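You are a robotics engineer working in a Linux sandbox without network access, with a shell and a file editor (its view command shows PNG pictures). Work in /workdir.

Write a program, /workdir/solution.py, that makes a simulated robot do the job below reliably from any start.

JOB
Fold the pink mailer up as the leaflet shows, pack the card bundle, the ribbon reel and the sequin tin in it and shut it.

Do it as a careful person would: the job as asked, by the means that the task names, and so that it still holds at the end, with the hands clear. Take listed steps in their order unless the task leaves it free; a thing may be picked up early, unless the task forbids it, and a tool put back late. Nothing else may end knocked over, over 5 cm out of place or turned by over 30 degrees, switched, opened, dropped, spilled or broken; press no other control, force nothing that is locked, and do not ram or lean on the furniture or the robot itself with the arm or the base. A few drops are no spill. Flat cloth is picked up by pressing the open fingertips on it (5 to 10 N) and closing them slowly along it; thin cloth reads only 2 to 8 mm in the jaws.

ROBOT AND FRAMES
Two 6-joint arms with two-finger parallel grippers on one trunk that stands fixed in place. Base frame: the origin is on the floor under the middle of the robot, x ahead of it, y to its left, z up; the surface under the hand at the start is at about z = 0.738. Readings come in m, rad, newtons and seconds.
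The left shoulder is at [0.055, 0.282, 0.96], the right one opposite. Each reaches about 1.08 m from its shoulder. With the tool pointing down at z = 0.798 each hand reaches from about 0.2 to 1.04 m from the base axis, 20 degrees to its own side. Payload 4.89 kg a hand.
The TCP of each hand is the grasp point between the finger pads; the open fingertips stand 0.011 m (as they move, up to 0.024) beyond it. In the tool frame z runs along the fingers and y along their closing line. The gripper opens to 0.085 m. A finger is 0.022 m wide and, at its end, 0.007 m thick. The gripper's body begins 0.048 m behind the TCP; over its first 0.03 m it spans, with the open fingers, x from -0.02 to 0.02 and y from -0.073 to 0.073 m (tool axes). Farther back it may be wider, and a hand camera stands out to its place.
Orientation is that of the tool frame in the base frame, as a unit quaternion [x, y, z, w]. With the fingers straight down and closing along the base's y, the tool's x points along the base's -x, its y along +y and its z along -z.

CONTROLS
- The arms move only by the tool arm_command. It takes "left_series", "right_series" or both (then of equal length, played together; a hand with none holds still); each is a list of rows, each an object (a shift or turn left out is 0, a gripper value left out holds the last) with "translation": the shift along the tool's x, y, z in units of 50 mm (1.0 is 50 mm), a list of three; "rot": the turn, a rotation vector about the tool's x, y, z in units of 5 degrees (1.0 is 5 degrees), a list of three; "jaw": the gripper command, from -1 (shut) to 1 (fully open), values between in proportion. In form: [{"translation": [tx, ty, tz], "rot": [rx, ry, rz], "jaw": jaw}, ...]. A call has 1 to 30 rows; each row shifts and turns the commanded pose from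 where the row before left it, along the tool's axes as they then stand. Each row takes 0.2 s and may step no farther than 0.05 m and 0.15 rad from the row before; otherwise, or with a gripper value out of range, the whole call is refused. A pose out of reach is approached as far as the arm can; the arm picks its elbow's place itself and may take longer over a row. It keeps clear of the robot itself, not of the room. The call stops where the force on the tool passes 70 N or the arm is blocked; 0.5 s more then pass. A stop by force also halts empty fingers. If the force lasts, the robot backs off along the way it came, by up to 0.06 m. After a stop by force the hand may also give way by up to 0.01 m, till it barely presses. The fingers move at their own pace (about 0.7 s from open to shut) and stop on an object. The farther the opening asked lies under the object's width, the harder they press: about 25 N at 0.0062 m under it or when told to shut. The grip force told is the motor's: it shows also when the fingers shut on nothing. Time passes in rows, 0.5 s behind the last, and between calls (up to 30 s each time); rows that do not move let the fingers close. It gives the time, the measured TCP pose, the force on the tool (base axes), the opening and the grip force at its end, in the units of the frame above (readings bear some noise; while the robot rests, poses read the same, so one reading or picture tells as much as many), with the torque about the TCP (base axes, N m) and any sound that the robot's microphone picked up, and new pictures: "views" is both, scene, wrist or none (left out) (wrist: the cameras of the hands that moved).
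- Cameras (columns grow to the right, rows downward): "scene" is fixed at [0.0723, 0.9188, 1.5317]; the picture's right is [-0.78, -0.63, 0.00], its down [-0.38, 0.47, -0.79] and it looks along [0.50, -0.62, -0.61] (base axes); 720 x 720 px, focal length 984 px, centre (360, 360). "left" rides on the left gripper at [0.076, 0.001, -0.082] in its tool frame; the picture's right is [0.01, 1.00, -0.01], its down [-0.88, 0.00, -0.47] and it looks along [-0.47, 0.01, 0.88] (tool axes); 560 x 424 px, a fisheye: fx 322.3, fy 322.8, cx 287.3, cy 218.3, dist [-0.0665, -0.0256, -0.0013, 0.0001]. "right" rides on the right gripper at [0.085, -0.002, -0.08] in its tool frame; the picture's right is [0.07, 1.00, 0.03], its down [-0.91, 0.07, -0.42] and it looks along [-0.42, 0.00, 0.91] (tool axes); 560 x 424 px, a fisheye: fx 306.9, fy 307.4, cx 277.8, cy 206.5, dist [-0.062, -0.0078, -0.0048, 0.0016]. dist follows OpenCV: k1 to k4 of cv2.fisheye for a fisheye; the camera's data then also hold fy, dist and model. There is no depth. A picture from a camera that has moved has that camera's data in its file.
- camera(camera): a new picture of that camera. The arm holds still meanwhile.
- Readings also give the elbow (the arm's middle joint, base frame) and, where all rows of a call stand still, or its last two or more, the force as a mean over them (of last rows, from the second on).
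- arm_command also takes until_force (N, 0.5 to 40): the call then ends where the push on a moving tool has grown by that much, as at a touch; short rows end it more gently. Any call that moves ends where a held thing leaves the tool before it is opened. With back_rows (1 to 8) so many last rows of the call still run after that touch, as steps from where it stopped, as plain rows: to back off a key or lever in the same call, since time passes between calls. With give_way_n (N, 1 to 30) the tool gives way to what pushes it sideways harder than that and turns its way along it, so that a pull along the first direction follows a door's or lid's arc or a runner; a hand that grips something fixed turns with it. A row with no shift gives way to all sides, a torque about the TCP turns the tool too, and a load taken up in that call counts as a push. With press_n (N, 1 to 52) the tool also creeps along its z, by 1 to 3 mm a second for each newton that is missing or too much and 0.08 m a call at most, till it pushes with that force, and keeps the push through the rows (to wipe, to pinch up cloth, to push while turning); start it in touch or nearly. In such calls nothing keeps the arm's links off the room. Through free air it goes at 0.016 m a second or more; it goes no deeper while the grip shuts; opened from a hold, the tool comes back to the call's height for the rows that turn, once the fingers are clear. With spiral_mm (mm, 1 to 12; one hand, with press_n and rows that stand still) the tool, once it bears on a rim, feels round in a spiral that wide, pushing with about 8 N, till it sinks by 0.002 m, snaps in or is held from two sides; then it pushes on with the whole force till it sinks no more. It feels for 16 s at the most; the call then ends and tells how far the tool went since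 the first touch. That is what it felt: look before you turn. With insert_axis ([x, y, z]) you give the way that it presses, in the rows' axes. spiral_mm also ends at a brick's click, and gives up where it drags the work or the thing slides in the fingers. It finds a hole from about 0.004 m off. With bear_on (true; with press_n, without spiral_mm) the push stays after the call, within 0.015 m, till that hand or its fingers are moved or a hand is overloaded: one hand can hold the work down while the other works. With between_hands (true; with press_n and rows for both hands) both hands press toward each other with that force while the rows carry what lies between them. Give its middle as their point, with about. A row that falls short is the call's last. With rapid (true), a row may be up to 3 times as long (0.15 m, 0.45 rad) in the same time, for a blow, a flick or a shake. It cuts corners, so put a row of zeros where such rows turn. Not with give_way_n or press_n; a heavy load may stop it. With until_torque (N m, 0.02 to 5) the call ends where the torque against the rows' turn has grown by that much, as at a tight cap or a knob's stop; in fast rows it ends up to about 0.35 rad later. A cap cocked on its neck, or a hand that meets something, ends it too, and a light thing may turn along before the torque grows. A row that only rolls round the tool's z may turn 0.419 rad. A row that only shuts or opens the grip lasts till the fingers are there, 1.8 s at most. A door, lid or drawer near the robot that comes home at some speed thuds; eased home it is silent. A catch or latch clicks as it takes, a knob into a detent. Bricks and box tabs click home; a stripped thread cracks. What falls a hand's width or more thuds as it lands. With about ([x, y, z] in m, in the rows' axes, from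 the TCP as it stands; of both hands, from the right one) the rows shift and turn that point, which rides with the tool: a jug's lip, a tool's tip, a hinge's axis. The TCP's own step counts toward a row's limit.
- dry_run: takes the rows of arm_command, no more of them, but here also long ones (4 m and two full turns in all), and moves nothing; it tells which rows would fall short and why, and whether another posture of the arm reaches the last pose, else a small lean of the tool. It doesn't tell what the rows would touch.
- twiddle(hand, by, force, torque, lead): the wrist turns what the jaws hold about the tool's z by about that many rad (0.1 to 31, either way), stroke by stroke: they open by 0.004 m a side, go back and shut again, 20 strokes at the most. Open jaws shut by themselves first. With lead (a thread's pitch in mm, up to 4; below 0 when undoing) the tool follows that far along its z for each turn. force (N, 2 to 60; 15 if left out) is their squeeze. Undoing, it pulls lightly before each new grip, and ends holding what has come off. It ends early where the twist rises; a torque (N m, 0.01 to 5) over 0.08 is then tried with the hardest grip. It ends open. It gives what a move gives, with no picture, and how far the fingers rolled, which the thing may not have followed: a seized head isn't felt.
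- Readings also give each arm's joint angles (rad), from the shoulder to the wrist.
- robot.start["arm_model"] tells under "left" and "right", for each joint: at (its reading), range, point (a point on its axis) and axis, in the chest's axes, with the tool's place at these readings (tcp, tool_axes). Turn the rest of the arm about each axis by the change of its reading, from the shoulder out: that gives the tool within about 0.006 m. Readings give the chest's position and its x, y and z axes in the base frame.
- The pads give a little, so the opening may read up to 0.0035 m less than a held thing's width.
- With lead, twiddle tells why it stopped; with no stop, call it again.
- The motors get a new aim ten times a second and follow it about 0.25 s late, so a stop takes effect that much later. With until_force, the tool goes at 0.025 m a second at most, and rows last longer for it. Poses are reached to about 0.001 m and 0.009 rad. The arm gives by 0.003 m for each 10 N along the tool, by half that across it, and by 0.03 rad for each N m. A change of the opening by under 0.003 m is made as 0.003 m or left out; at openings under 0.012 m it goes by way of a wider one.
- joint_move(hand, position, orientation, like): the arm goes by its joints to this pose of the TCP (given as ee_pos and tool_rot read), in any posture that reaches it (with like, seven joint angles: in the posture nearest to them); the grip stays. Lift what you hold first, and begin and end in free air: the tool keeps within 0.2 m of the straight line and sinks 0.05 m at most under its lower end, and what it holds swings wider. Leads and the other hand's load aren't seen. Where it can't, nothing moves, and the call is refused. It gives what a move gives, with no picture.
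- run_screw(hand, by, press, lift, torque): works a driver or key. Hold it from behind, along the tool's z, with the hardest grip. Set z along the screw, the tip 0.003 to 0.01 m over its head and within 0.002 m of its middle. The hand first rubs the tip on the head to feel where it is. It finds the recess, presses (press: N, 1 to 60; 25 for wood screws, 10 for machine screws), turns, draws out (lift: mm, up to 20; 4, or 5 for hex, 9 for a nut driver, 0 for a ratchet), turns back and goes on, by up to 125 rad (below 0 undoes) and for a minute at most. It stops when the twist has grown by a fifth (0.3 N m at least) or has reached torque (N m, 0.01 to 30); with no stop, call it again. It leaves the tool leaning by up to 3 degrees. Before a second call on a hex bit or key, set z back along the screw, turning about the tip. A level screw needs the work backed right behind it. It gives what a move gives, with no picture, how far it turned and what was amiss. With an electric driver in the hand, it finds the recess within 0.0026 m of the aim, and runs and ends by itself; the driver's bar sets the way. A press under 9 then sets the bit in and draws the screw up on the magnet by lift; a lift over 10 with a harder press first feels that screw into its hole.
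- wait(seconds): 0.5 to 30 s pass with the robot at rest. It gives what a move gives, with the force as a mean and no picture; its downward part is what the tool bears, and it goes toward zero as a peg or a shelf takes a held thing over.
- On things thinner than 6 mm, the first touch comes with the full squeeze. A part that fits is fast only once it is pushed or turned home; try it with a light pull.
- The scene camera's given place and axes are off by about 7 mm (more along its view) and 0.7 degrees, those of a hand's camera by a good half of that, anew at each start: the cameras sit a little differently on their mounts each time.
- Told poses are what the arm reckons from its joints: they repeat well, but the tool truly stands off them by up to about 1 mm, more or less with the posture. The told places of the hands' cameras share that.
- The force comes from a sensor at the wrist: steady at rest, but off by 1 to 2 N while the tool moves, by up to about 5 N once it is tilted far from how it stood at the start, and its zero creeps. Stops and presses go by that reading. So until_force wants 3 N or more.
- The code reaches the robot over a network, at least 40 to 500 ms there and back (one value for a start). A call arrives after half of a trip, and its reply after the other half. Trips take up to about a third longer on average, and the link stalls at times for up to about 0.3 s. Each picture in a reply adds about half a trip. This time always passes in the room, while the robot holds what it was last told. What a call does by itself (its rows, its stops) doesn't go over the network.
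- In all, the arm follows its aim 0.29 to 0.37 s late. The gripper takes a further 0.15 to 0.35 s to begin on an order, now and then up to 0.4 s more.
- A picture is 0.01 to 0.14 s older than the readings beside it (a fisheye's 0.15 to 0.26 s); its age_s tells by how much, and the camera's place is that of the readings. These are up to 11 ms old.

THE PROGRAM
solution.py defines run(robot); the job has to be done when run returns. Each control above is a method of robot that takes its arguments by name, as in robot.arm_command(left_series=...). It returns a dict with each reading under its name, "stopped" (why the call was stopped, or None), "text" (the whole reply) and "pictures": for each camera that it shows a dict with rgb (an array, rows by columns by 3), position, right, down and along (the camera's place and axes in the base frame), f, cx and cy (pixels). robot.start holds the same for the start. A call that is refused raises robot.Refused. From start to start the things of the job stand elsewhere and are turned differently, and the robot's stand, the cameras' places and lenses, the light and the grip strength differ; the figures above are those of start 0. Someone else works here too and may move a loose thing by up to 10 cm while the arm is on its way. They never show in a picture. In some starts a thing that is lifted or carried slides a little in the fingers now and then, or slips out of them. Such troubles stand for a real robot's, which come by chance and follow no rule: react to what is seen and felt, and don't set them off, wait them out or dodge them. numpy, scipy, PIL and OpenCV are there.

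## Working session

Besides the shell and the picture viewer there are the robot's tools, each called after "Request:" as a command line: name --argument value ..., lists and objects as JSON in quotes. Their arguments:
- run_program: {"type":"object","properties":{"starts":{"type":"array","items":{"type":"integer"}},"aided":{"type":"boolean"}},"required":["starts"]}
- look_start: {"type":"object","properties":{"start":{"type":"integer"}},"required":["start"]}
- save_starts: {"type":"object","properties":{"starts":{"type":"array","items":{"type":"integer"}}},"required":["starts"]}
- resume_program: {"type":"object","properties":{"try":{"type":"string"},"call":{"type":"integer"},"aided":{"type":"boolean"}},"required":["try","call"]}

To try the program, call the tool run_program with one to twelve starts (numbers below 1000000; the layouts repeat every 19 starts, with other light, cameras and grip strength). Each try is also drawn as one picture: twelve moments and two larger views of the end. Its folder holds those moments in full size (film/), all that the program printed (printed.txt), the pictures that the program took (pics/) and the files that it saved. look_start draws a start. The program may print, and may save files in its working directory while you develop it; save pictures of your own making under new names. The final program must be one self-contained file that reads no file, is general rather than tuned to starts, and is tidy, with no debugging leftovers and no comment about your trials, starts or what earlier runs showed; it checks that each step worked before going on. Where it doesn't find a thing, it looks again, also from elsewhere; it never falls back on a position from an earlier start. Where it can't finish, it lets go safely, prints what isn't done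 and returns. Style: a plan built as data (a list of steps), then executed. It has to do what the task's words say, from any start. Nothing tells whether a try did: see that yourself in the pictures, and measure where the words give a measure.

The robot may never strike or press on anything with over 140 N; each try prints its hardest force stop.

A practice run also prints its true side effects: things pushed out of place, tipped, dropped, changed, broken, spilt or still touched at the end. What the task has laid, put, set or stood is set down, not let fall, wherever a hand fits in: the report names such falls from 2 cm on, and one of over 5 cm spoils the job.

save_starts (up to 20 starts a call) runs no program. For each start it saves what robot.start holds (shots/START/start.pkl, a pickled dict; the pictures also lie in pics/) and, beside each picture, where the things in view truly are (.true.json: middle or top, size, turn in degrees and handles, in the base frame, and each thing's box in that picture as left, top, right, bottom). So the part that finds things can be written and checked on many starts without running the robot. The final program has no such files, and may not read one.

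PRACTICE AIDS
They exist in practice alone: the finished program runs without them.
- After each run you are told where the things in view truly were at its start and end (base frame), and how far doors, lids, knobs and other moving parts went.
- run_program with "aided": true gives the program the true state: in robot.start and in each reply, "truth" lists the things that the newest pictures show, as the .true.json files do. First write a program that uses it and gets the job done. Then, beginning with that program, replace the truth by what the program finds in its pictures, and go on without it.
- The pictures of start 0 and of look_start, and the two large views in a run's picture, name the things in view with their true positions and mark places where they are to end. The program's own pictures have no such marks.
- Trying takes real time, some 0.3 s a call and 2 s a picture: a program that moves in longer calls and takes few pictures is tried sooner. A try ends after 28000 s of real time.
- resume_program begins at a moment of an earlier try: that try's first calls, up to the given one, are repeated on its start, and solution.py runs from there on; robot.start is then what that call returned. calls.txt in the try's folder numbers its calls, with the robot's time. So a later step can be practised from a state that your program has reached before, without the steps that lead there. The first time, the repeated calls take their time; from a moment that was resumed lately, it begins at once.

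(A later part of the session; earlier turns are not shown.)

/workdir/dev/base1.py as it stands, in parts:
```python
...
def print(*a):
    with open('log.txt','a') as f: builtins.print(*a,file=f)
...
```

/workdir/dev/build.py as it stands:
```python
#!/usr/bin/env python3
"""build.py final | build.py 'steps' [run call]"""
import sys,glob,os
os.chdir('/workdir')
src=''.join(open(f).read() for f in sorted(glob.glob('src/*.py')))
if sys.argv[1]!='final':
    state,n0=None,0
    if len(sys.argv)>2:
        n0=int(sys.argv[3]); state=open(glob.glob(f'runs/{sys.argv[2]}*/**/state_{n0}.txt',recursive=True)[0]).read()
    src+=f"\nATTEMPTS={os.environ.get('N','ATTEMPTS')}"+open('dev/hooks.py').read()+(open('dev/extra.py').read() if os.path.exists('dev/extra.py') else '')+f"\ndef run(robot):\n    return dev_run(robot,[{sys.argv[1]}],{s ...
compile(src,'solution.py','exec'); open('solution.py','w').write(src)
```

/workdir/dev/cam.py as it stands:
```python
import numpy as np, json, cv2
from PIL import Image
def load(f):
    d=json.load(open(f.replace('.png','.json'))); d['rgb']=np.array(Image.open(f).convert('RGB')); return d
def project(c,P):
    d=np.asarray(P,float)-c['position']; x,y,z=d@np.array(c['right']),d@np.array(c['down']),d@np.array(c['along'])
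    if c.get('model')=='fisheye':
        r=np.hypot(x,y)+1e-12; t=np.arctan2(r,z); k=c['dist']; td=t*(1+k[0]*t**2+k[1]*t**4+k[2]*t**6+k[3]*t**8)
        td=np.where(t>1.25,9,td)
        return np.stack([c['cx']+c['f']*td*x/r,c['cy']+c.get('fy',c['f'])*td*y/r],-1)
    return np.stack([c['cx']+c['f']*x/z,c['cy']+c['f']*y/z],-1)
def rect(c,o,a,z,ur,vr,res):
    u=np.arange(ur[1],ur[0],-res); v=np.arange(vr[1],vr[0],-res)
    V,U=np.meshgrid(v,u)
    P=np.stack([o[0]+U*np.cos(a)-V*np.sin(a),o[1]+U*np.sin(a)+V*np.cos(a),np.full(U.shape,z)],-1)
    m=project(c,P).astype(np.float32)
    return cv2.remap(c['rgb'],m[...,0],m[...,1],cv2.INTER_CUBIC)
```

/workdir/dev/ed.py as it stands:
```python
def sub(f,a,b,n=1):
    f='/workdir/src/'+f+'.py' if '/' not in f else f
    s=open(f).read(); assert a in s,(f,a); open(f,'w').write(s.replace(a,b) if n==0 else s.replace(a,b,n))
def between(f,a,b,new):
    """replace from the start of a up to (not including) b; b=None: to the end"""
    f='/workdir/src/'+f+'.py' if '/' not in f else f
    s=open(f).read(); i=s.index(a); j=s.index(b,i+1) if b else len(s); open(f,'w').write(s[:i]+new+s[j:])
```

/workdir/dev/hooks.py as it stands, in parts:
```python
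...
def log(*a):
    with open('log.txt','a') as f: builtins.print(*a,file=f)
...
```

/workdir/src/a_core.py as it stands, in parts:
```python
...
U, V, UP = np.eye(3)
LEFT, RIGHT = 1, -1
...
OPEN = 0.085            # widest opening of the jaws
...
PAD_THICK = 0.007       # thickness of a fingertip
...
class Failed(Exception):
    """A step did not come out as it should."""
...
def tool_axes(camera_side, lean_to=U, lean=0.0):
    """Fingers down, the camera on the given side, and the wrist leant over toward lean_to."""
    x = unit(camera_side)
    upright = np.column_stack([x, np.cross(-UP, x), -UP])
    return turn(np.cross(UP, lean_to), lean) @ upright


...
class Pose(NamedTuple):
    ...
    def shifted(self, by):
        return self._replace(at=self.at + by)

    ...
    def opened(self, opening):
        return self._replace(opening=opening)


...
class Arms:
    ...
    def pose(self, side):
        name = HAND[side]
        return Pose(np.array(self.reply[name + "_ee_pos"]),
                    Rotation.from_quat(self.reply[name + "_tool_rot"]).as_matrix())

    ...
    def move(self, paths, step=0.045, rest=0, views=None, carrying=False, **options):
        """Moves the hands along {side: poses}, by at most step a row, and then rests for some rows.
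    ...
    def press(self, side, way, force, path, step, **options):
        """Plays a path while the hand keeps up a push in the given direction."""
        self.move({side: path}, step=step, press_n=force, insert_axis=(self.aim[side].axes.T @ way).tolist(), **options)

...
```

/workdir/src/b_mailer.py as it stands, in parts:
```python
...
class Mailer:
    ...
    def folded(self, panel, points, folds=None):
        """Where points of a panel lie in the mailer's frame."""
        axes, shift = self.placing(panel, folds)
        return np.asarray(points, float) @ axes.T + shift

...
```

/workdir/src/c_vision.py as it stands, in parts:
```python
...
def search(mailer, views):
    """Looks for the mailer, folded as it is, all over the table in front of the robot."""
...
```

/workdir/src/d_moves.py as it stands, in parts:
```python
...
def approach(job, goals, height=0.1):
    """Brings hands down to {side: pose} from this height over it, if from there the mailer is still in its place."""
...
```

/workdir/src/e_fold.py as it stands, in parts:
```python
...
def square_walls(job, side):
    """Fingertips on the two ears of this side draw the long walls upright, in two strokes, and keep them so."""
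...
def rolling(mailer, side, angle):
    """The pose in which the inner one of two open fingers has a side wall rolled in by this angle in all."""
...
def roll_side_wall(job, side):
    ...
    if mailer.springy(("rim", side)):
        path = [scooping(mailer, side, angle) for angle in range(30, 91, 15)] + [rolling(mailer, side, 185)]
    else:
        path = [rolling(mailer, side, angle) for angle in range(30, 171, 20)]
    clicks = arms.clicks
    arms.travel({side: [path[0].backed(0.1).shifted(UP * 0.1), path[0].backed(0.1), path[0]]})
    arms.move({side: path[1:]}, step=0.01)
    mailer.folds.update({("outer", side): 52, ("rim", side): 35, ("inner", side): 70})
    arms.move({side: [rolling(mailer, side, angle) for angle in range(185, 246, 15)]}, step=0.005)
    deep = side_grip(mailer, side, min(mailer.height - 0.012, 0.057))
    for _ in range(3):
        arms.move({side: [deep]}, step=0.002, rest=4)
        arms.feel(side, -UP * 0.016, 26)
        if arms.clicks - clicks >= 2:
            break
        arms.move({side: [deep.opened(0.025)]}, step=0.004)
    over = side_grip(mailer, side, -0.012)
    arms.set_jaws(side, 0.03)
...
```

```bash
cd /workdir && ls runs/053_start45 | head; grep -h "square_walls" runs/053_start45/log.txt | cut -c1-90; cat dev/lib.py | head -60; python3 - <<'E'
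import sys; sys.path.insert(0,'dev')
import glob,pickle,base64,re
for d in sorted(glob.glob('runs/059_*')):
    m=re.search(r'== roll_side_wall -1 t=\d+ call=(\d+)',open(d+'/log.txt').read())
    s=pickle.loads(base64.b64decode(open(f'{d}/state_{m[1]}.txt').read()))
    f=s['mailer'][2]['folds']; T=s['T']
    print(d,m[1],[(round(f[(k,0)]),round(T[k+' wall']['now'])) for k in ('front','back')],[round(f[(k,1)]) for k in ('front ear','back ear')])
E
```

```text
calls.txt
film
film.png
log.txt
pics
printed.txt
seen.txt
solution.py
state_115.txt
state_130.txt
96 square_walls:4 l F(-0,-0,7) e(1,0,-15) o86.4; F=72 B=67
97 square_walls:6 l F(-1,0,10) e(1,0,-24) o74.8; F=90 B=84 Lo=48
98 square_walls:6 l F(-1,-2,10) e(1,-0,-22) o58.8; B=89 lid=-4
99 square_walls:6 l F(-2,-2,10) e(0,0,-23) o44.0; F=92 Lfe=88
100 square_walls:6 l F(-1,-2,10) e(1,0,-23) o30.4; 
101 square_walls:7 l F(-3,-0,15) e(0,-0,-25) o32.1; B=92 lid=-8
102 square_walls:14 l F(-0,-0,7) e(0,-0,-4) o30.4; lid=-6
103 square_walls:14 l F(-0,-0,4) e(-0,0,-4) o30.0; F=88 B=89 lid=-2
104 square_walls:14 l F(-0,-1,4) e(-1,-0,-4) o30.0; 
import os; os.environ["OPENBLAS_NUM_THREADS"]="1"
import sys,glob,json,types,pickle,numpy as np,cv2
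sys.path.insert(0,'/workdir/dev')
import cam
S=types.ModuleType('S'); sys.modules['S']=S
exec(compile(''.join(open(f).read() for f in sorted(glob.glob('/workdir/src/*.py'))),'src','exec'),S.__dict__)
def truth(n):
    T={}
    for c in ['scene','left','right']:
        for t in json.load(open(f'/workdir/shots/{n}/pics/000_{c}.true.json'))['things']: T[t['name'].replace('pink mailer','').strip()]=t
    return T
def true_mailer(n):
    T={}
    for k in (n%19,n%19+19,n): T.update(truth(k))
    m=T['']; a=m['yaw']+90
    for p,q in (('right wall top','left wall top'),('right outer wall','left outer wall')):
        if p in T and q in T: a=S.heading(np.subtract(T[q]['pivot'],T[p]['pivot']))-90; break
    H=2*np.linalg.norm(np.subtract(T['back wall']['centre'],T['back wall']['pivot']))
    Hs=[np.linalg.norm(np.subtract(T[sd+' wall top']['pivot'],T[sd+' outer wall']['pivot']))+0.0005 for sd in ('left','right') if sd+' wall top' in T and sd+' outer wall' in T]
    return S.Mailer(np.array(m['centre'])-[0,0,.0013],a,m['size'][0],m['size'][1],np.mean(Hs) if Hs else H)
def views(files,mounts=None):
    mounts=mounts if mounts is not None else {}
    return [S.View(cam.load(f),mounts.setdefault(f[:-4].split('_')[-1],mounts.get(f[:-4].split('_')[-1]) or S.Camera(cam.load(os.path.dirname(f)+'/000_'+f.split('_')[-1])))) for f in files],mounts
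def top(v,m,ur,vr,res,z=0.0025):
    Vv,Uu=np.meshgrid(np.arange(vr[1],vr[0],-res),np.arange(ur[1],ur[0],-res))
    p=v.pixels(m.world(np.stack([Uu,Vv,Uu*0+z],-1))).astype(np.float32)
    return cv2.remap(v.picture['rgb'],p[...,0],p[...,1],cv2.INTER_CUBIC)
def draw(v,m,k=2):
    im=cv2.resize(v.picture['rgb'],None,fx=k,fy=k,interpolation=cv2.INTER_CUBIC)
    for p in S.PANELS:
        o=m.world(m.folded(p,m.outline(p))); o=np.concatenate([np.linspace(a,b,8) for a,b in zip(o,np.roll(o,-1,0))])
        cv2.polylines(im,[(((v.pixels(o)+.5)*k-.5)*8).astype(np.int32)],True,(0,0,255),1,cv2.LINE_AA,3)
    for q in S.match_edges(m,v,.004)[1]: cv2.circle(im,tuple(int(x) for x in (q+.5)*k),1,(0,255,0),-1)
    return im
def save(ims,cols=2):
    from PIL import Image
    h=max(i.shape[0] for i in ims); w=max(i.shape[1] for i in ims); ims=[np.pad(i,((0,h-i.shape[0]),(0,w-i.shape[1]),(0,0))) for i in ims]
    ims+=[ims[0]*0]*(-len(ims)%cols); Image.fromarray(np.vstack([np.hstack(ims[i:i+cols]) for i in range(0,len(ims),cols)])).save('/tmp/a.png')
def diff(f,m): return f"d={np.round(m.local(f.origin)*1000,1)} yaw={f.yaw-m.yaw:.2f} LWH={np.round(1000*np.array([f.length-m.length,f.width-m.width,f.height-m.height]),1)}"
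import base64,os
def seen(run):
    """[(record, true mailer with folds, files)] for each reply with pictures"""
    d=glob.glob(f'/workdir/runs/{run}')[0]; out=[]; ids=sorted({f.split('_')[0] for f in os.listdir(d+'/pics')},key=int)
    names={S.FRONT:'front wall',S.BACK:'back wall',S.LID:'lid',S.TUCK:'tuck flap',**{(k,sd):h+' '+n for sd,h in S.HAND.items() for k,n in (('front ear','front ear'),('back ear','back ear'),('outer','outer wall'),('rim','wall top'),('inner','inner wall'),('wing','lid wing'))}}
    for i,l in enumerate(open(d+'/seen.txt')):
        r=pickle.loads(base64.b64decode(l)); T=r['T']; n=int(d.split('start')[1])%19; m=true_mailer(n); t=T['']; a=t['yaw']+90
        if 'right outer wall' in T and 'left outer wall' in T:
            b=S.heading(np.subtract(T['left outer wall']['pivot'],T['right outer wall']['pivot']))-90
            if abs(S.wrapped(b-a))<1: a+=S.wrapped(b-a)/2
        m.length,m.width=t['size'][:2]
        m.origin=np.array(t['centre'])-[0,0,.0013]; m.yaw=a; m.folds={p:T[k]['now'] for p,k in names.items() if k in T}
        out.append((r,m,sorted(glob.glob(f'{d}/pics/{ids[i+1]}_*.png'))))
    return out
if os.path.exists('/tmp/a.png'): os.remove('/tmp/a.png')
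np.set_printoptions(suppress=True,linewidth=200)
def pmap(f,xs):
    return multiprocessing.Pool(2).map(f,xs,1)
def errs(f,m): return [*(m.local(f.origin)*1000),S.wrapped(f.yaw-m.yaw),*(1000*np.array([f.length-m.length,f.width-m.width,f.height-m.height]))]
def surveyed(run):
runs/059_start51 102 [(70, 69), (60, 61)] [87, 90]
runs/059_start52 113 [(79, 77), (63, 63)] [87, 90]
runs/059_start53 88 [(78, 77), (62, 63)] [87, 88]
runs/059_start54 105 [(74, 72), (61, 62)] [86, 88]
runs/059_start55 103 [(79, 77), (63, 63)] [86, 90]
runs/059_start56 96 [(73, 73), (60, 60)] [86, 88]
runs/059_start57 87 [(78, 77), (66, 66)] [88, 88]
runs/059_start58 89 [(78, 77), (65, 65)] [87, 90]
runs/059_start64 111 [(79, 77), (64, 64)] [88, 90]
runs/059_start66 102 [(69, 67), (61, 61)] [87, 90]
```

```bash
cd /workdir && python3 - <<'E'
import sys; sys.path.insert(0,'dev')
from ed import *
between('src/e_fold.py','def square_walls(job, side):','    arms.press(side, -UP, 18, [], 0.002, rest=6)','''def square_walls(job, side):
    """Fingertips on like spots of the two ears of this side draw the long walls upright, and keep them so."""
    arms, mailer = job.arms, job.mailer
    spot = np.array([mailer.width / 2 + mailer.height - 0.012, side * (mailer.ear_line + 0.8 * mailer.ear_length), 0])
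    front, back = mailer.folded(("front ear", side), spot * (-1, 1, 1))[0], mailer.folded(("back ear", side), spot)[0]
    middle, span = (front + back) / 2, min(OPEN, back - front - PAD_THICK)
    approach(job, {side: mailer.pose([middle, side * mailer.ear_line, mailer.height + 0.016], tool_axes(side * V), span)}, 0.07)
    arms.press(side, -UP, 10, [], 0.002, rest=6)
    for opening, share in zip(np.linspace(span, 0.028, 5)[1:], (0.6, 0.4, 0, 0)):
        arms.press(side, -UP, 10, [arms.aim[side].shifted(mailer.axes @ U * -middle * share).opened(opening)], 0.002, rest=4)
''')
E
cat dev/ed.py; grep -n "def square_walls" -A22 src/e_fold.py; python3 dev/build.py '*P(9,11)' 059_start52 113
```

```text
def sub(f,a,b,n=1):
    f='/workdir/src/'+f+'.py' if '/' not in f else f
    s=open(f).read(); assert a in s,(f,a); open(f,'w').write(s.replace(a,b) if n==0 else s.replace(a,b,n))
def between(f,a,b,new):
    """replace from the start of a up to (not including) b; b=None: to the end"""
    f='/workdir/src/'+f+'.py' if '/' not in f else f
    s=open(f).read(); i=s.index(a); j=s.index(b,i+1) if b else len(s); open(f,'w').write(s[:i]+new+s[j:])
189:def square_walls(job, side):
190-    """Fingertips on like spots of the two ears of this side draw the long walls upright, and keep them so."""
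191-    arms, mailer = job.arms, job.mailer
192-    spot = np.array([mailer.width / 2 + mailer.height - 0.012, side * (mailer.ear_line + 0.8 * mailer.ear_length), 0])
193-    front, back = mailer.folded(("front ear", side), spot * (-1, 1, 1))[0], mailer.folded(("back ear", side), spot)[0]
194-    middle, span = (front + back) / 2, min(OPEN, back - front - PAD_THICK)
195-    approach(job, {side: mailer.pose([middle, side * mailer.ear_line, mailer.height + 0.016], tool_axes(side * V), span)}, 0.07)
196-    arms.press(side, -UP, 10, [], 0.002, rest=6)
197-    for opening, share in zip(np.linspace(span, 0.028, 5)[1:], (0.6, 0.4, 0, 0)):
198-        arms.press(side, -UP, 10, [arms.aim[side].shifted(mailer.axes @ U * -middle * share).opened(opening)], 0.002, rest=4)
199-    arms.press(side, -UP, 18, [], 0.002, rest=6)
200-    if mailer.local(arms.tip(side))[2] < mailer.height - 0.03 or arms.opening(side) > 0.045:
201-        raise Failed("the fingertips missed the ears")
202-    # The ears now stand on the floor, and the walls lean in too far for a rim to fit between them.
203-    arms.resync(side)
204-    level = arms.aim[side].at[2] + 0.005
205-    for _ in range(3):
206-        arms.move({side: [arms.aim[side].shifted(UP * (level - arms.pose(side).at[2]))]}, step=0.002)
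207-
208-
209-def rolling(mailer, side, angle):
210-    """The pose in which the inner one of two open fingers has a side wall rolled in by this angle in all."""
211-    folds = {("outer", side): min(angle, 90), ("rim", side): np.clip(angle - 90, 0, 90),
```

Request:
resume_program --try "059_start52" --call 113 --aided true

```text
start 52: the program ran to its end; ended at 472 s after 43 calls; force stops 0; side effects: none; picture: runs/060_start52/film.png
truly, at the start (base frame, m): pink mailer middle [0.395, 0.271, 0.75], turned -69.0 degrees; card bundle middle [0.564, -0.06, 0.763], turned -156.0 degrees; pink mailer inside top [0.399, 0.273, 0.751], turned -69.0 degrees; ribbon reel middle [0.655, -0.066, 0.763], turned 161.0 degrees; sequin tin middle [0.733, -0.036, 0.763], turned 161.0 degrees; gift board middle [0.64, -0.045, 0.751], turned 107.0 degrees; succulent middle [0.6, -0.299, 0.8], turned -47.0 degrees; pink mailer back wall middle [0.486, 0.306, 0.75], turned to -0.0 degrees (shut 90.0, open 0.0); pink mailer left back ear middle [0.442, 0.416, 0.75], turned to 0.0 degrees (shut 90.0, open 0.0); pink mailer lid middle [0.574, 0.34, 0.75], turned to -0.0 degrees (shut 90.0, open 0.0); pink mailer left lid wing middle [0.535, 0.441, 0.75], turned to 0.0 degrees (shut 90.0, open 0.0); pink mailer right inner wall middle [0.468, 0.083, 0.75], turned to 0.0 degrees (shut 90.0, open 0.0); spray bottle middle [0.836, -0.217, 0.883], turned 107.0 degrees; pink mailer left outer wall middle [0.349, 0.391, 0.75], turned to 0.0 degrees (shut 90.0, open 0.0); pink mailer tuck flap middle [0.659, 0.373, 0.75], turned to -0.0 degrees (shut 90.0, open 0.0); pink mailer right wall top middle [0.455, 0.117, 0.75], turned to 0.0 degrees (shut 90.0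, open 0.0)
truly, at the end (base frame, m): pink mailer middle [0.553, 0.45, 0.75], turned -90.0 degrees; card bundle middle [0.564, -0.06, 0.763], turned -156.0 degrees; pink mailer inside top [0.557, 0.45, 0.751], turned -90.0 degrees; ribbon reel middle [0.655, -0.066, 0.763], turned 161.0 degrees; sequin tin middle [0.733, -0.036, 0.763], turned 161.0 degrees; pink mailer right lid wing middle [0.619, 0.342, 0.879], turned to 0.0 degrees (shut 90.0, open 0.0); pink mailer left lid wing middle [0.618, 0.559, 0.879], turned to -0.7 degrees (shut 90.0, open 0.0); pink mailer tuck flap middle [0.621, 0.45, 0.97], turned to -0.0 degrees (shut 90.0, open 0.0); pink mailer right wall top middle [0.553, 0.359, 0.817], turned to 92.0 degrees (shut 90.0, open 0.0); pink mailer left wall top middle [0.552, 0.541, 0.817], turned to 94.9 degrees (shut 90.0, open 0.0); pink mailer lid middle [0.618, 0.45, 0.879], turned to -0.8 degrees (shut 90.0, open 0.0); pink mailer right outer wall middle [0.553, 0.356, 0.784], turned to 89.6 degrees (shut 90.0, open 0.0); pink mailer left outer wall middle [0.552, 0.545, 0.784], turned to 89.6 degrees (shut 90.0, open 0.0); pink mailer left front ear middle [0.517, 0.541, 0.783], turned to 89.6 degrees (shut 90.0, open 0.0); pink mailer right front ear middle [0.518, 0.359, 0.783], turned to 89.5 degrees (shut 90.0, open 0.0); pink mailer right inner wall middle [0.553, 0.363, 0.784], turned to 87.4 degrees (shut 90.0, open 0.0)
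truly, parts that move: pink mailer back wall turns from 90 (shut) to 0 (open) degrees: -0 at the start, -0 to 134.6 on the way, 88.9 at the end; pink mailer left back ear turns from 90 (shut) to 0 (open) degrees: 0 at the start, -0.6 to 156.4 on the way, 89.6 at the end; pink mailer lid turns from 90 (shut) to 0 (open) degrees: -0 at the start, -6.8 to 9.3 on the way, -0.8 at the end; pink mailer left lid wing turns from 90 (shut) to 0 (open) degrees: 0 at the start, -0.8 to 7.1 on the way, -0.7 at the end; pink mailer right inner wall turns from 90 (shut) to 0 (open) degrees: 0 at the start, 0 to 103.2 on the way, 87.4 at the end; pink mailer left outer wall turns from 90 (shut) to 0 (open) degrees: 0 at the start, 0 to 93.9 on the way, 89.6 at the end; pink mailer tuck flap turns from 90 (shut) to 0 (open) degrees: -0 at the start, -0 to -0 on the way, -0 at the end; pink mailer right wall top turns from 90 (shut) to 0 (open) degrees: 0 at the start, 0 to 99.2 on the way, 92 at the end
```

```bash
cd /workdir && cat > dev/q <<'E'
#!/bin/bash
# q runglob : compact log of the first roll
for d in $(ls -dv /workdir/runs/$1); do if grep -q "square_walls" $d/log.txt; then echo -n "# $(basename $d) L$(( ${d##*start} % 19 )): "; awk '/== roll_side_wall/{c++} c==1' $d/log.txt | grep -E "== roll_side_wall -1|square_walls" | sed -E 's/== roll_side_wall -1 t=[0-9]+ call=[0-9]+//; s/^[0-9]+ square_walls:[0-9]+ l//; s/ F\([^)]*\)//; s/ e\([-0-9]*,[-0-9]*,([-0-9]*)\)//; s/ [LR](fe|be|o|t|i|w)=[-0-9]*//g; s/ lid=[-0-9]*//; s/\|box\(([-0-9]*),[^)]*\) y[-0-9]* t[0-9]*/bx\1/; s/;//; s/LEFT-TOOL/LT/; s/o([0-9]+)\.[0-9]/o\1/' | tr -s ' ' | tr '\n' '|' | cut -c1-400; echo; fi; done
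E
chmod +x dev/q; dev/c 52 113 160 120;  python3 dev/build.py '*P(9,10)' 059_start57 87
```

```text
114 approach:2 l o68.3; 
115 approach:6 l o68.3; 
116 square_walls:7 l F(-0,-0,3) e(0,0,-17) o69.1; B=68
117 square_walls:9 l F(0,-1,6) e(1,0,-21) o59.9; F=82 B=80
118 square_walls:9 l F(1,1,7) e(0,0,-25) o50.0; F=88 B=89 lid=-2
119 square_walls:9 l F(-1,-0,11) e(0,0,-27) o40.5; F=91 B=91 lid=-5 Lo=46
120 square_walls:9 l F(-0,-1,10) e(1,-0,-28) o28.1; Lfe=88
121 square_walls:10 l F(-1,-1,15) e(1,0,-30) o31.3; lid=-7
122 square_walls:17 l F(0,-0,8) e(-1,0,-4) o30.0; lid=-5
123 square_walls:17 l F(0,0,3) e(-0,0,-5) o29.7; F=88 B=89 lid=-1
124 square_walls:17 l F(-0,0,4) e(-0,0,-4) o29.7; 
125 roll_side_wa:16 r o58.3; 
126 roll_side_wa:17 r F(-0,0,2) o58.3; Ro=90 Rt=66 Ri=13
127 roll_side_wa:19 r F(-0,3,2) o40.0; Rt=99 Ri=56
128 roll_side_wa:22 r F(-0,6,10) e(-0,2,6) o9.2; Lfe=86 Lbe=86 Rt=77 Ri=103
129 roll_side_wa:23 r F(-1,2,2) e(0,2,22) o9.2;  touch
130 roll_side_wa:26 r e(-0,-2,-0) o25.1; Lo=43 Rt=80 Ri=100
131 roll_side_wa:22 r F(-1,3,0) o9.2; Lfe=85 Lbe=85 Lo=40 |box(-0,-1,1) y0 t0 heard: click, click
132 roll_side_wa:23 r e(-1,-1,15) o9.2;  touch
133 roll_side_wa:28 r o30.0; Lo=38
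134 roll_side_wa:29 r; 
135 roll_side_wa:30 r e(0,0,12);  touch
136 roll_side_wa:31 r F(-3,-2,42) e(-0,1,-2); Rt=94 Ri=86
137 roll_side_wa:32 r e(-0,-0,-28); 
138 withdraw:7 l o85.3; r o84.8; 
  seen 525 right outer wall=89/90
== roll_side_wall 1 t=424 call=138 lid=-1 Lfe=85 Lbe=84 Lo=38 Li=1 |box(0,2,1) y0 t0 
139 approach:2 r o30.0; 
140 approach:6 r o30.0; 
141 roll_side_wa:7 r o9.7; |box(0,0,1) y0 t0
142 roll_side_wa:16 l o58.3; 
143 roll_side_wa:17 l F(-1,0,2) o58.3; Lfe=90 Lbe=90 Lo=90 Lt=65 Li=13
144 roll_side_wa:19 l F(-0,-1,2) o40.0; Lt=99 Li=52
145 roll_side_wa:22 l F(-3,-3,16) e(1,-0,7) o9.7; Lt=76 Li=104
146 roll_side_wa:23 l F(0,-0,2) e(1,1,22) o9.2; Lt=78 Li=102 touch
147 roll_side_wa:26 l o25.1; Li=100
148 roll_side_wa:22 l F(-1,2,0) o9.2; Lt=80 heard: click, click
149 roll_side_wa:23 l e(-0,-0,15) o9.2;  touch
150 roll_side_wa:28 l o30.0; |box(2,1,1) y-1 t0
151 roll_side_wa:29 l; 
152 roll_side_wa:30 l F(1,-0,2) e(0,0,12);  touch
153 roll_side_wa:31 l F(-3,-6,41) e(0,-0,-2); Lt=95 Li=85
154 roll_side_wa:32 l e(-1,0,-20); 
155 roll_side_wa:34 r o30.5; 
156 withdraw:7 l o85.3; r o84.8; 
  seen 523 left outer wall=90/90
== end DONE t=472 real=167 call=156 Li=85 |box(-0,2,1) y-0 t0 
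```

Request:
resume_program --try "059_start57" --call 87 --aided true

```text
start 57: the program ran to its end; ended at 344 s after 23 calls; force stops 0; side effects: none; picture: runs/061_start57/film.png
truly, at the start (base frame, m): pink mailer middle [0.604, 0.19, 0.739], turned -88.0 degrees; card bundle middle [0.778, -0.031, 0.751], turned 53.0 degrees; pink mailer inside top [0.608, 0.19, 0.741], turned -88.0 degrees; ribbon reel middle [0.815, -0.127, 0.751], turned 34.0 degrees; sequin tin middle [0.805, -0.198, 0.752], turned -122.0 degrees; pink mailer left wall top middle [0.598, 0.358, 0.739], turned to 0.0 degrees (shut 90.0, open 0.0); pink mailer left outer wall middle [0.599, 0.323, 0.739], turned to 0.0 degrees (shut 90.0, open 0.0); pink mailer left inner wall middle [0.597, 0.392, 0.739], turned to 0.0 degrees (shut 90.0, open 0.0); pink mailer left front ear middle [0.506, 0.313, 0.739], turned to -0.0 degrees (shut 90.0, open 0.0); pink mailer left back ear middle [0.694, 0.32, 0.739], turned to 0.0 degrees (shut 90.0, open 0.0); pink mailer front wall middle [0.509, 0.186, 0.739], turned to 0.0 degrees (shut 90.0, open 0.0); pink mailer back wall middle [0.7, 0.193, 0.739], turned to -0.0 degrees (shut 90.0, open 0.0); pink mailer left lid wing middle [0.789, 0.31, 0.739], turned to 0.0 degrees (shut 90.0, open 0.0); mug middle [0.685, -0.416, 0.789], turned -142.0 degrees; pink mailer lid middle [0.793, 0.196, 0.739], turned to -0.0 degrees (shut 90.0, open 0.0); pink mailer right inner wall middle [0.611, -0.012, 0.739], turned to 0.0 degrees (shut 90.0, open 0.0)
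truly, at the end (base frame, m): pink mailer middle [0.603, 0.194, 0.739], turned -89.0 degrees; card bundle middle [0.778, -0.031, 0.751], turned 53.0 degrees; pink mailer inside top [0.607, 0.194, 0.741], turned -89.0 degrees; ribbon reel middle [0.815, -0.127, 0.751], turned 34.0 degrees; sequin tin middle [0.805, -0.198, 0.752], turned -122.0 degrees; pink mailer left lid wing middle [0.666, 0.309, 0.864], turned to -0.7 degrees (shut 90.0, open 0.0); pink mailer right lid wing middle [0.671, 0.082, 0.864], turned to -0.0 degrees (shut 90.0, open 0.0); pink mailer tuck flap middle [0.67, 0.196, 0.954], turned to -0.0 degrees (shut 90.0, open 0.0); pink mailer left inner wall middle [0.598, 0.364, 0.813], turned to 1.2 degrees (shut 90.0, open 0.0); pink mailer right wall top middle [0.605, 0.095, 0.802], turned to 92.9 degrees (shut 90.0, open 0.0); pink mailer left wall top middle [0.599, 0.342, 0.787], turned to 1.1 degrees (shut 90.0, open 0.0); pink mailer lid middle [0.668, 0.196, 0.864], turned to -1.1 degrees (shut 90.0, open 0.0); pink mailer right outer wall middle [0.605, 0.092, 0.771], turned to 89.6 degrees (shut 90.0, open 0.0); pink mailer left front ear middle [0.565, 0.293, 0.769], turned to 87.4 degrees (shut 90.0, open 0.0); pink mailer left outer wall middle [0.599, 0.318, 0.762], turned to 46.3 degrees (shut 90.0, open 0.0); pink mailer right inner wall middle [0.605, 0.099, 0.771], turned to 86.5 degrees (shut 90.0, open 0.0)
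truly, parts that move: pink mailer left wall top turns from 90 (shut) to 0 (open) degrees: 0 at the start, 0 to 9.5 on the way, 1.1 at the end; pink mailer left outer wall turns from 90 (shut) to 0 (open) degrees: 0 at the start, 0 to 93.7 on the way, 46.3 at the end; pink mailer left inner wall turns from 90 (shut) to 0 (open) degrees: 0 at the start, 0 to 8 on the way, 1.2 at the end; pink mailer left front ear turns from 90 (shut) to 0 (open) degrees: -0 at the start, -0 to 153.9 on the way, 87.4 at the end; pink mailer left back ear turns from 90 (shut) to 0 (open) degrees: 0 at the start, -1.4 to 156.1 on the way, 86.7 at the end; pink mailer front wall turns from 90 (shut) to 0 (open) degrees: 0 at the start, 0 to 133.5 on the way, 89.1 at the end; pink mailer back wall turns from 90 (shut) to 0 (open) degrees: -0 at the start, -0 to 135.3 on the way, 88 at the end; pink mailer left lid wing turns from 90 (shut) to 0 (open) degrees: 0 at the start, -0.7 to 6.9 on the way, -0.7 at the end
```

```bash
cd /workdir && python3 - <<'E'
import sys; sys.path.insert(0,'dev')
from ed import *
sub('e_fold','''    arms.move({side: [rolling(mailer, side, angle) for angle in range(185, 246, 15)]}, step=0.005)
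''','''    if arms.move({side: [rolling(mailer, side, angle) for angle in range(185, 246, 15)]}, step=0.005, until_force=20):
        raise Failed("the side wall's rim is blocked")
''')
E
grep -h "roll_side_wa:19\|roll_side_wa:1[0-9] .*Ri=5" runs/05[2-9]_*/log.txt | grep -oE "F\([^)]*\)" | sort | uniq -c | sort -k1nr | awk '{printf "%s ",$0}' | tr -s ' '; echo; N=3 python3 dev/build.py '*P(0)'
```

```text
 3 F(-1,2,1) 2 F(-0,-2,2) 2 F(-0,1,2) 2 F(0,0,2) 1 F(-0,2,0) 1 F(-0,2,2) 1 F(-1,1,2) 1 F(-1,24,54) 1 F(-2,11,29) 1 F(-2,13,38) 1 F(-3,21,56) 1 F(-3,6,34) 1 F(-8,19,54) 1 F(0,-0,2) 1 F(0,-3,-1) 1 F(0,2,3) 1 F(1,1,2) 1 F(1,13,30) 1 F(1,3,25) 
```

Request:
run_program --starts '[76,79,80,81,82,83,84,86,87,88,90,93]' --aided true

```text
start 76: the program ran to its end; ended at 640 s after 221 calls; force stops 0; side effects: none; picture: runs/062_start76/film.png
truly, at the start (base frame, m): pink mailer middle [0.604, 0.19, 0.739], turned -88.0 degrees; card bundle middle [0.778, -0.031, 0.751], turned 53.0 degrees; pink mailer inside top [0.609, 0.19, 0.741], turned -88.0 degrees; ribbon reel middle [0.815, -0.127, 0.751], turned 34.0 degrees; sequin tin middle [0.805, -0.198, 0.752], turned -122.0 degrees; pink mailer left outer wall middle [0.599, 0.323, 0.739], turned to 0.0 degrees (shut 90.0, open 0.0); pink mailer left back ear middle [0.694, 0.32, 0.739], turned to 0.0 degrees (shut 90.0, open 0.0); pink mailer left wall top middle [0.598, 0.358, 0.739], turned to 0.0 degrees (shut 90.0, open 0.0); pink mailer left inner wall middle [0.597, 0.392, 0.739], turned to 0.0 degrees (shut 90.0, open 0.0); pink mailer back wall middle [0.7, 0.193, 0.739], turned to -0.0 degrees (shut 90.0, open 0.0); pink mailer left front ear middle [0.506, 0.313, 0.739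], turned to -0.0 degrees (shut 90.0, open 0.0); pink mailer left lid wing middle [0.789, 0.31, 0.739], turned to 0.0 degrees (shut 90.0, open 0.0); pink mailer front wall middle [0.509, 0.186, 0.739], turned to 0.0 degrees (shut 90.0, open 0.0); pink mailer lid middle [0.793, 0.196, 0.739], turned to -0.0 degrees (shut 90.0, open 0.0); mug middle [0.685, -0.416, 0.789], turned -142.0 degrees; pink mailer right inner wall middle [0.611, -0.012, 0.739], turned to 0.0 degrees (shut 90.0, open 0.0)
truly, at the end (base frame, m): pink mailer right wall top middle [0.612, 0.099, 0.802], turned to 91.7 degrees (shut 90.0, open 0.0); pink mailer left wall top middle [0.604, 0.296, 0.802], turned to 93.6 degrees (shut 90.0, open 0.0); pink mailer right lid wing middle [0.613, 0.109, 0.776], turned to 94.5 degrees (shut 90.0, open 0.0); pink mailer right outer wall middle [0.612, 0.096, 0.771], turned to 89.6 degrees (shut 90.0, open 0.0); pink mailer right inner wall middle [0.612, 0.103, 0.771], turned to 87.7 degrees (shut 90.0, open 0.0); pink mailer left lid wing middle [0.605, 0.286, 0.776], turned to 94.7 degrees (shut 90.0, open 0.0); pink mailer left outer wall middle [0.604, 0.3, 0.771], turned to 89.6 degrees (shut 90.0, open 0.0); pink mailer left inner wall middle [0.604, 0.292, 0.77], turned to 85.8 degrees (shut 90.0, open 0.0); pink mailer lid middle [0.608, 0.198, 0.799], turned to 90.9 degrees (shut 90.0, open 0.0); pink mailer front wall middle [0.543, 0.195, 0.77], turned to 89.2 degrees (shut 90.0, open 0.0); pink mailer back wall middle [0.671, 0.2, 0.771], turned to 91.2 degrees (shut 90.0, open 0.0); gift board middle [0.798, -0.107, 0.74], turned 12.0 degrees
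truly, parts that move: pink mailer left outer wall turns from 90 (shut) to 0 (open) degrees: 0 at the start, 0 to 93.8 on the way, 89.6 at the end; pink mailer left back ear turns from 90 (shut) to 0 (open) degrees: 0 at the start, -2.1 to 155 on the way, 89.6 at the end; pink mailer left wall top turns from 90 (shut) to 0 (open) degrees: 0 at the start, 0 to 99.1 on the way, 93.6 at the end; pink mailer left inner wall turns from 90 (shut) to 0 (open) degrees: 0 at the start, 0 to 109.4 on the way, 85.8 at the end; pink mailer back wall turns from 90 (shut) to 0 (open) degrees: -0 at the start, -0 to 136 on the way, 91.2 at the end; pink mailer left front ear turns from 90 (shut) to 0 (open) degrees: -0 at the start, -0 to 154.8 on the way, 89.6 at the end; pink mailer left lid wing turns from 90 (shut) to 0 (open) degrees: 0 at the start, -1 to 160.9 on the way, 94.7 at the end; pink mailer front wall turns from 90 (shut) to 0 (open) degrees: 0 at the start, 0 to 133.2 on the way, 89.2 at the end
Could not raise the front wall: the front panel stands at only 0 degrees

start 79: the program ran to its end; ended at 642 s after 222 calls; force stops 0; side effects: none; picture: runs/062_start79/film.png
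truly, at the start (base frame, m): pink mailer middle [0.538, 0.065, 0.736], turned -60.0 degrees; card bundle middle [0.646, -0.23, 0.748], turned -26.0 degrees; pink mailer inside top [0.542, 0.067, 0.737], turned -60.0 degrees; ribbon reel middle [0.536, -0.227, 0.75], turned 12.0 degrees; sequin tin middle [0.477, -0.177, 0.749], turned -37.0 degrees; pink mailer left back ear middle [0.562, 0.212, 0.736], turned to 0.0 degrees (shut 90.0, open 0.0); pink mailer left outer wall middle [0.477, 0.173, 0.736], turned to 0.0 degrees (shut 90.0, open 0.0); pink mailer left wall top middle [0.459, 0.204, 0.736], turned to 0.0 degrees (shut 90.0, open 0.0); pink mailer back wall middle [0.621, 0.112, 0.736], turned to -0.0 degrees (shut 90.0, open 0.0); succulent middle [0.744, -0.431, 0.789], turned -11.0 degrees; pink mailer left inner wall middle [0.442, 0.235, 0.736], turned to 0.0 degrees (shut 90.0, open 0.0); gift board middle [0.569, -0.213, 0.737], turned -118.0 degrees; pink mailer left front ear middle [0.399, 0.12, 0.736], turned to -0.0 degrees (shut 90.0, open 0.0); pink mailer left lid wing middle [0.651, 0.249, 0.736], turned to 0.0 degrees (shut 90.0, open 0.0); pink mailer front wall middle [0.456, 0.018, 0.736], turned to 0.0 degrees (shut 90.0, open 0.0); pink mailer lid middle [0.702, 0.158, 0.736], turned to 0.0 degrees (shut 90.0, open 0.0)
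truly, at the end (base frame, m): pink mailer right wall top middle [0.632, 0.037, 0.801], turned to 93.0 degrees (shut 90.0, open 0.0); pink mailer left wall top middle [0.59, 0.209, 0.801], turned to 93.0 degrees (shut 90.0, open 0.0); pink mailer right lid wing middle [0.631, 0.047, 0.775], turned to 95.4 degrees (shut 90.0, open 0.0); pink mailer right outer wall middle [0.633, 0.033, 0.769], turned to 89.6 degrees (shut 90.0, open 0.0); pink mailer right inner wall middle [0.631, 0.04, 0.768], turned to 86.4 degrees (shut 90.0, open 0.0); pink mailer left lid wing middle [0.594, 0.199, 0.775], turned to 96.0 degrees (shut 90.0, open 0.0); pink mailer left outer wall middle [0.589, 0.212, 0.769], turned to 89.6 degrees (shut 90.0, open 0.0); pink mailer left inner wall middle [0.591, 0.205, 0.768], turned to 86.4 degrees (shut 90.0, open 0.0); pink mailer lid middle [0.612, 0.123, 0.799], turned to 91.2 degrees (shut 90.0, open 0.0); pink mailer front wall middle [0.55, 0.108, 0.768], turned to 89.4 degrees (shut 90.0, open 0.0); pink mailer back wall middle [0.671, 0.137, 0.768], turned to 91.0 degrees (shut 90.0, open 0.0); gift board middle [0.569, -0.214, 0.737], turned -118.0 degrees
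truly, parts that move: pink mailer left back ear turns from 90 (shut) to 0 (open) degrees: 0 at the start, -1.4 to 154.6 on the way, 89.6 at the end; pink mailer left outer wall turns from 90 (shut) to 0 (open) degrees: 0 at the start, 0 to 93.6 on the way, 89.6 at the end; pink mailer left wall top turns from 90 (shut) to 0 (open) degrees: 0 at the start, 0 to 99.4 on the way, 93 at the end; pink mailer back wall turns from 90 (shut) to 0 (open) degrees: -0 at the start, -0 to 135.4 on the way, 91 at the end; pink mailer left inner wall turns from 90 (shut) to 0 (open) degrees: 0 at the start, 0 to 109.7 on the way, 86.4 at the end; pink mailer left front ear turns from 90 (shut) to 0 (open) degrees: -0 at the start, -0 to 152.2 on the way, 89.5 at the end; pink mailer left lid wing turns from 90 (shut) to 0 (open) degrees: 0 at the start, -0.7 to 163.8 on the way, 96 at the end; pink mailer front wall turns from 90 (shut) to 0 (open) degrees: 0 at the start, 0 to 132.9 on the way, 89.4 at the end

start 80: the program ran to its end; ended at 695 s after 227 calls; force stops 0; side effects: none; picture: runs/062_start80/film.png
truly, at the start (base frame, m): pink mailer middle [0.427, 0.22, 0.737], turned -91.0 degrees; card bundle middle [0.549, -0.02, 0.749], turned -155.0 degrees; pink mailer inside top [0.431, 0.22, 0.739], turned -91.0 degrees; ribbon reel middle [0.465, -0.154, 0.75], turned 173.0 degrees; sequin tin middle [0.479, -0.085, 0.75], turned 118.0 degrees; gift board middle [0.506, -0.085, 0.738], turned -34.0 degrees; pink mailer left lid wing middle [0.609, 0.322, 0.737], turned to 0.0 degrees (shut 90.0, open 0.0); pink mailer left back ear middle [0.518, 0.334, 0.737], turned to 0.0 degrees (shut 90.0, open 0.0); succulent middle [0.661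, -0.274, 0.79], turned -88.0 degrees; pink mailer left wall top middle [0.428, 0.378, 0.737], turned to 0.0 degrees (shut 90.0, open 0.0); pink mailer left inner wall middle [0.428, 0.413, 0.737], turned to 0.0 degrees (shut 90.0, open 0.0); pink mailer left outer wall middle [0.428, 0.343, 0.737], turned to -0.0 degrees (shut 90.0, open 0.0); pink mailer lid middle [0.608, 0.219, 0.737], turned to -0.0 degrees (shut 90.0, open 0.0); pink mailer right inner wall middle [0.425, 0.028, 0.737], turned to 0.0 degrees (shut 90.0, open 0.0); pink mailer back wall middle [0.518, 0.22, 0.737], turned to -0.0 degrees (shut 90.0, open 0.0); leaflet middle [0.872, 0.336, 0.868], turned -78.0 degrees
truly, at the end (base frame, m): pink mailer right wall top middle [0.599, 0.214, 0.8], turned to 91.9 degrees (shut 90.0, open 0.0); pink mailer left wall top middle [0.593, 0.39, 0.8], turned to 93.6 degrees (shut 90.0, open 0.0); pink mailer right lid wing middle [0.6, 0.224, 0.775], turned to 94.2 degrees (shut 90.0, open 0.0); pink mailer right outer wall middle [0.599, 0.211, 0.769], turned to 89.6 degrees (shut 90.0, open 0.0); pink mailer right inner wall middle [0.598, 0.218, 0.769], turned to 87.5 degrees (shut 90.0, open 0.0); pink mailer left lid wing middle [0.595, 0.379, 0.775], turned to 96.4 degrees (shut 90.0, open 0.0); pink mailer left outer wall middle [0.593, 0.394, 0.769], turned to 89.6 degrees (shut 90.0, open 0.0); pink mailer left inner wall middle [0.593, 0.386, 0.769], turned to 85.7 degrees (shut 90.0, open 0.0); pink mailer lid middle [0.596, 0.302, 0.798], turned to 91.2 degrees (shut 90.0, open 0.0); pink mailer front wall middle [0.535, 0.3, 0.769], turned to 89.4 degrees (shut 90.0, open 0.0); pink mailer tuck flap middle [0.538, 0.3, 0.768], turned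 to 88.4 degrees (shut 90.0, open 0.0); pink mailer back wall middle [0.655, 0.304, 0.769], turned to 91.0 degrees (shut 90.0, open 0.0); gift board middle [0.506, -0.085, 0.738], turned -34.0 degrees; leaflet middle [0.872, 0.336, 0.868], turned -78.0 degrees; purple t-shirt middle [0.592, 0.784, 0.768], its own corners (two of the hem, then the upper outer ends) [[0.668, 0.804, 0.737], [0.599, 0.782, 0.737], [0.524, 0.871, 0.737], [0.66, 0.72, 0.737]], the middle of its top edge [0.505, 0.79, 0.741], 20% lying open
truly, parts that move: pink mailer left lid wing turns from 90 (shut) to 0 (open) degrees: 0 at the start, -0.4 to 163.6 on the way, 96.4 at the end; pink mailer left back ear turns from 90 (shut) to 0 (open) degrees: 0 at the start, -0.4 to 157.9 on the way, 89.5 at the end; pink mailer left wall top turns from 90 (shut) to 0 (open) degrees: 0 at the start, 0 to 99.4 on the way, 93.6 at the end; pink mailer left inner wall turns from 90 (shut) to 0 (open) degrees: 0 at the start, 0 to 104.9 on the way, 85.7 at the end; pink mailer left outer wall turns from 90 (shut) to 0 (open) degrees: -0 at the start, -0 to 93.8 on the way, 89.6 at the end; pink mailer lid turns from 90 (shut) to 0 (open) degrees: -0 at the start, -9.3 to 91.2 on the way, 91.2 at the end; pink mailer right inner wall turns from 90 (shut) to 0 (open) degrees: 0 at the start, 0 to 109.6 on the way, 87.5 at the end; pink mailer back wall turns from 90 (shut) to 0 (open) degrees: -0 at the start, -0 to 134.4 on the way, 91 at the end

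start 81: the program ran to its end; ended at 712 s after 229 calls; force stops 0; side effects: none; picture: runs/062_start81/film.png
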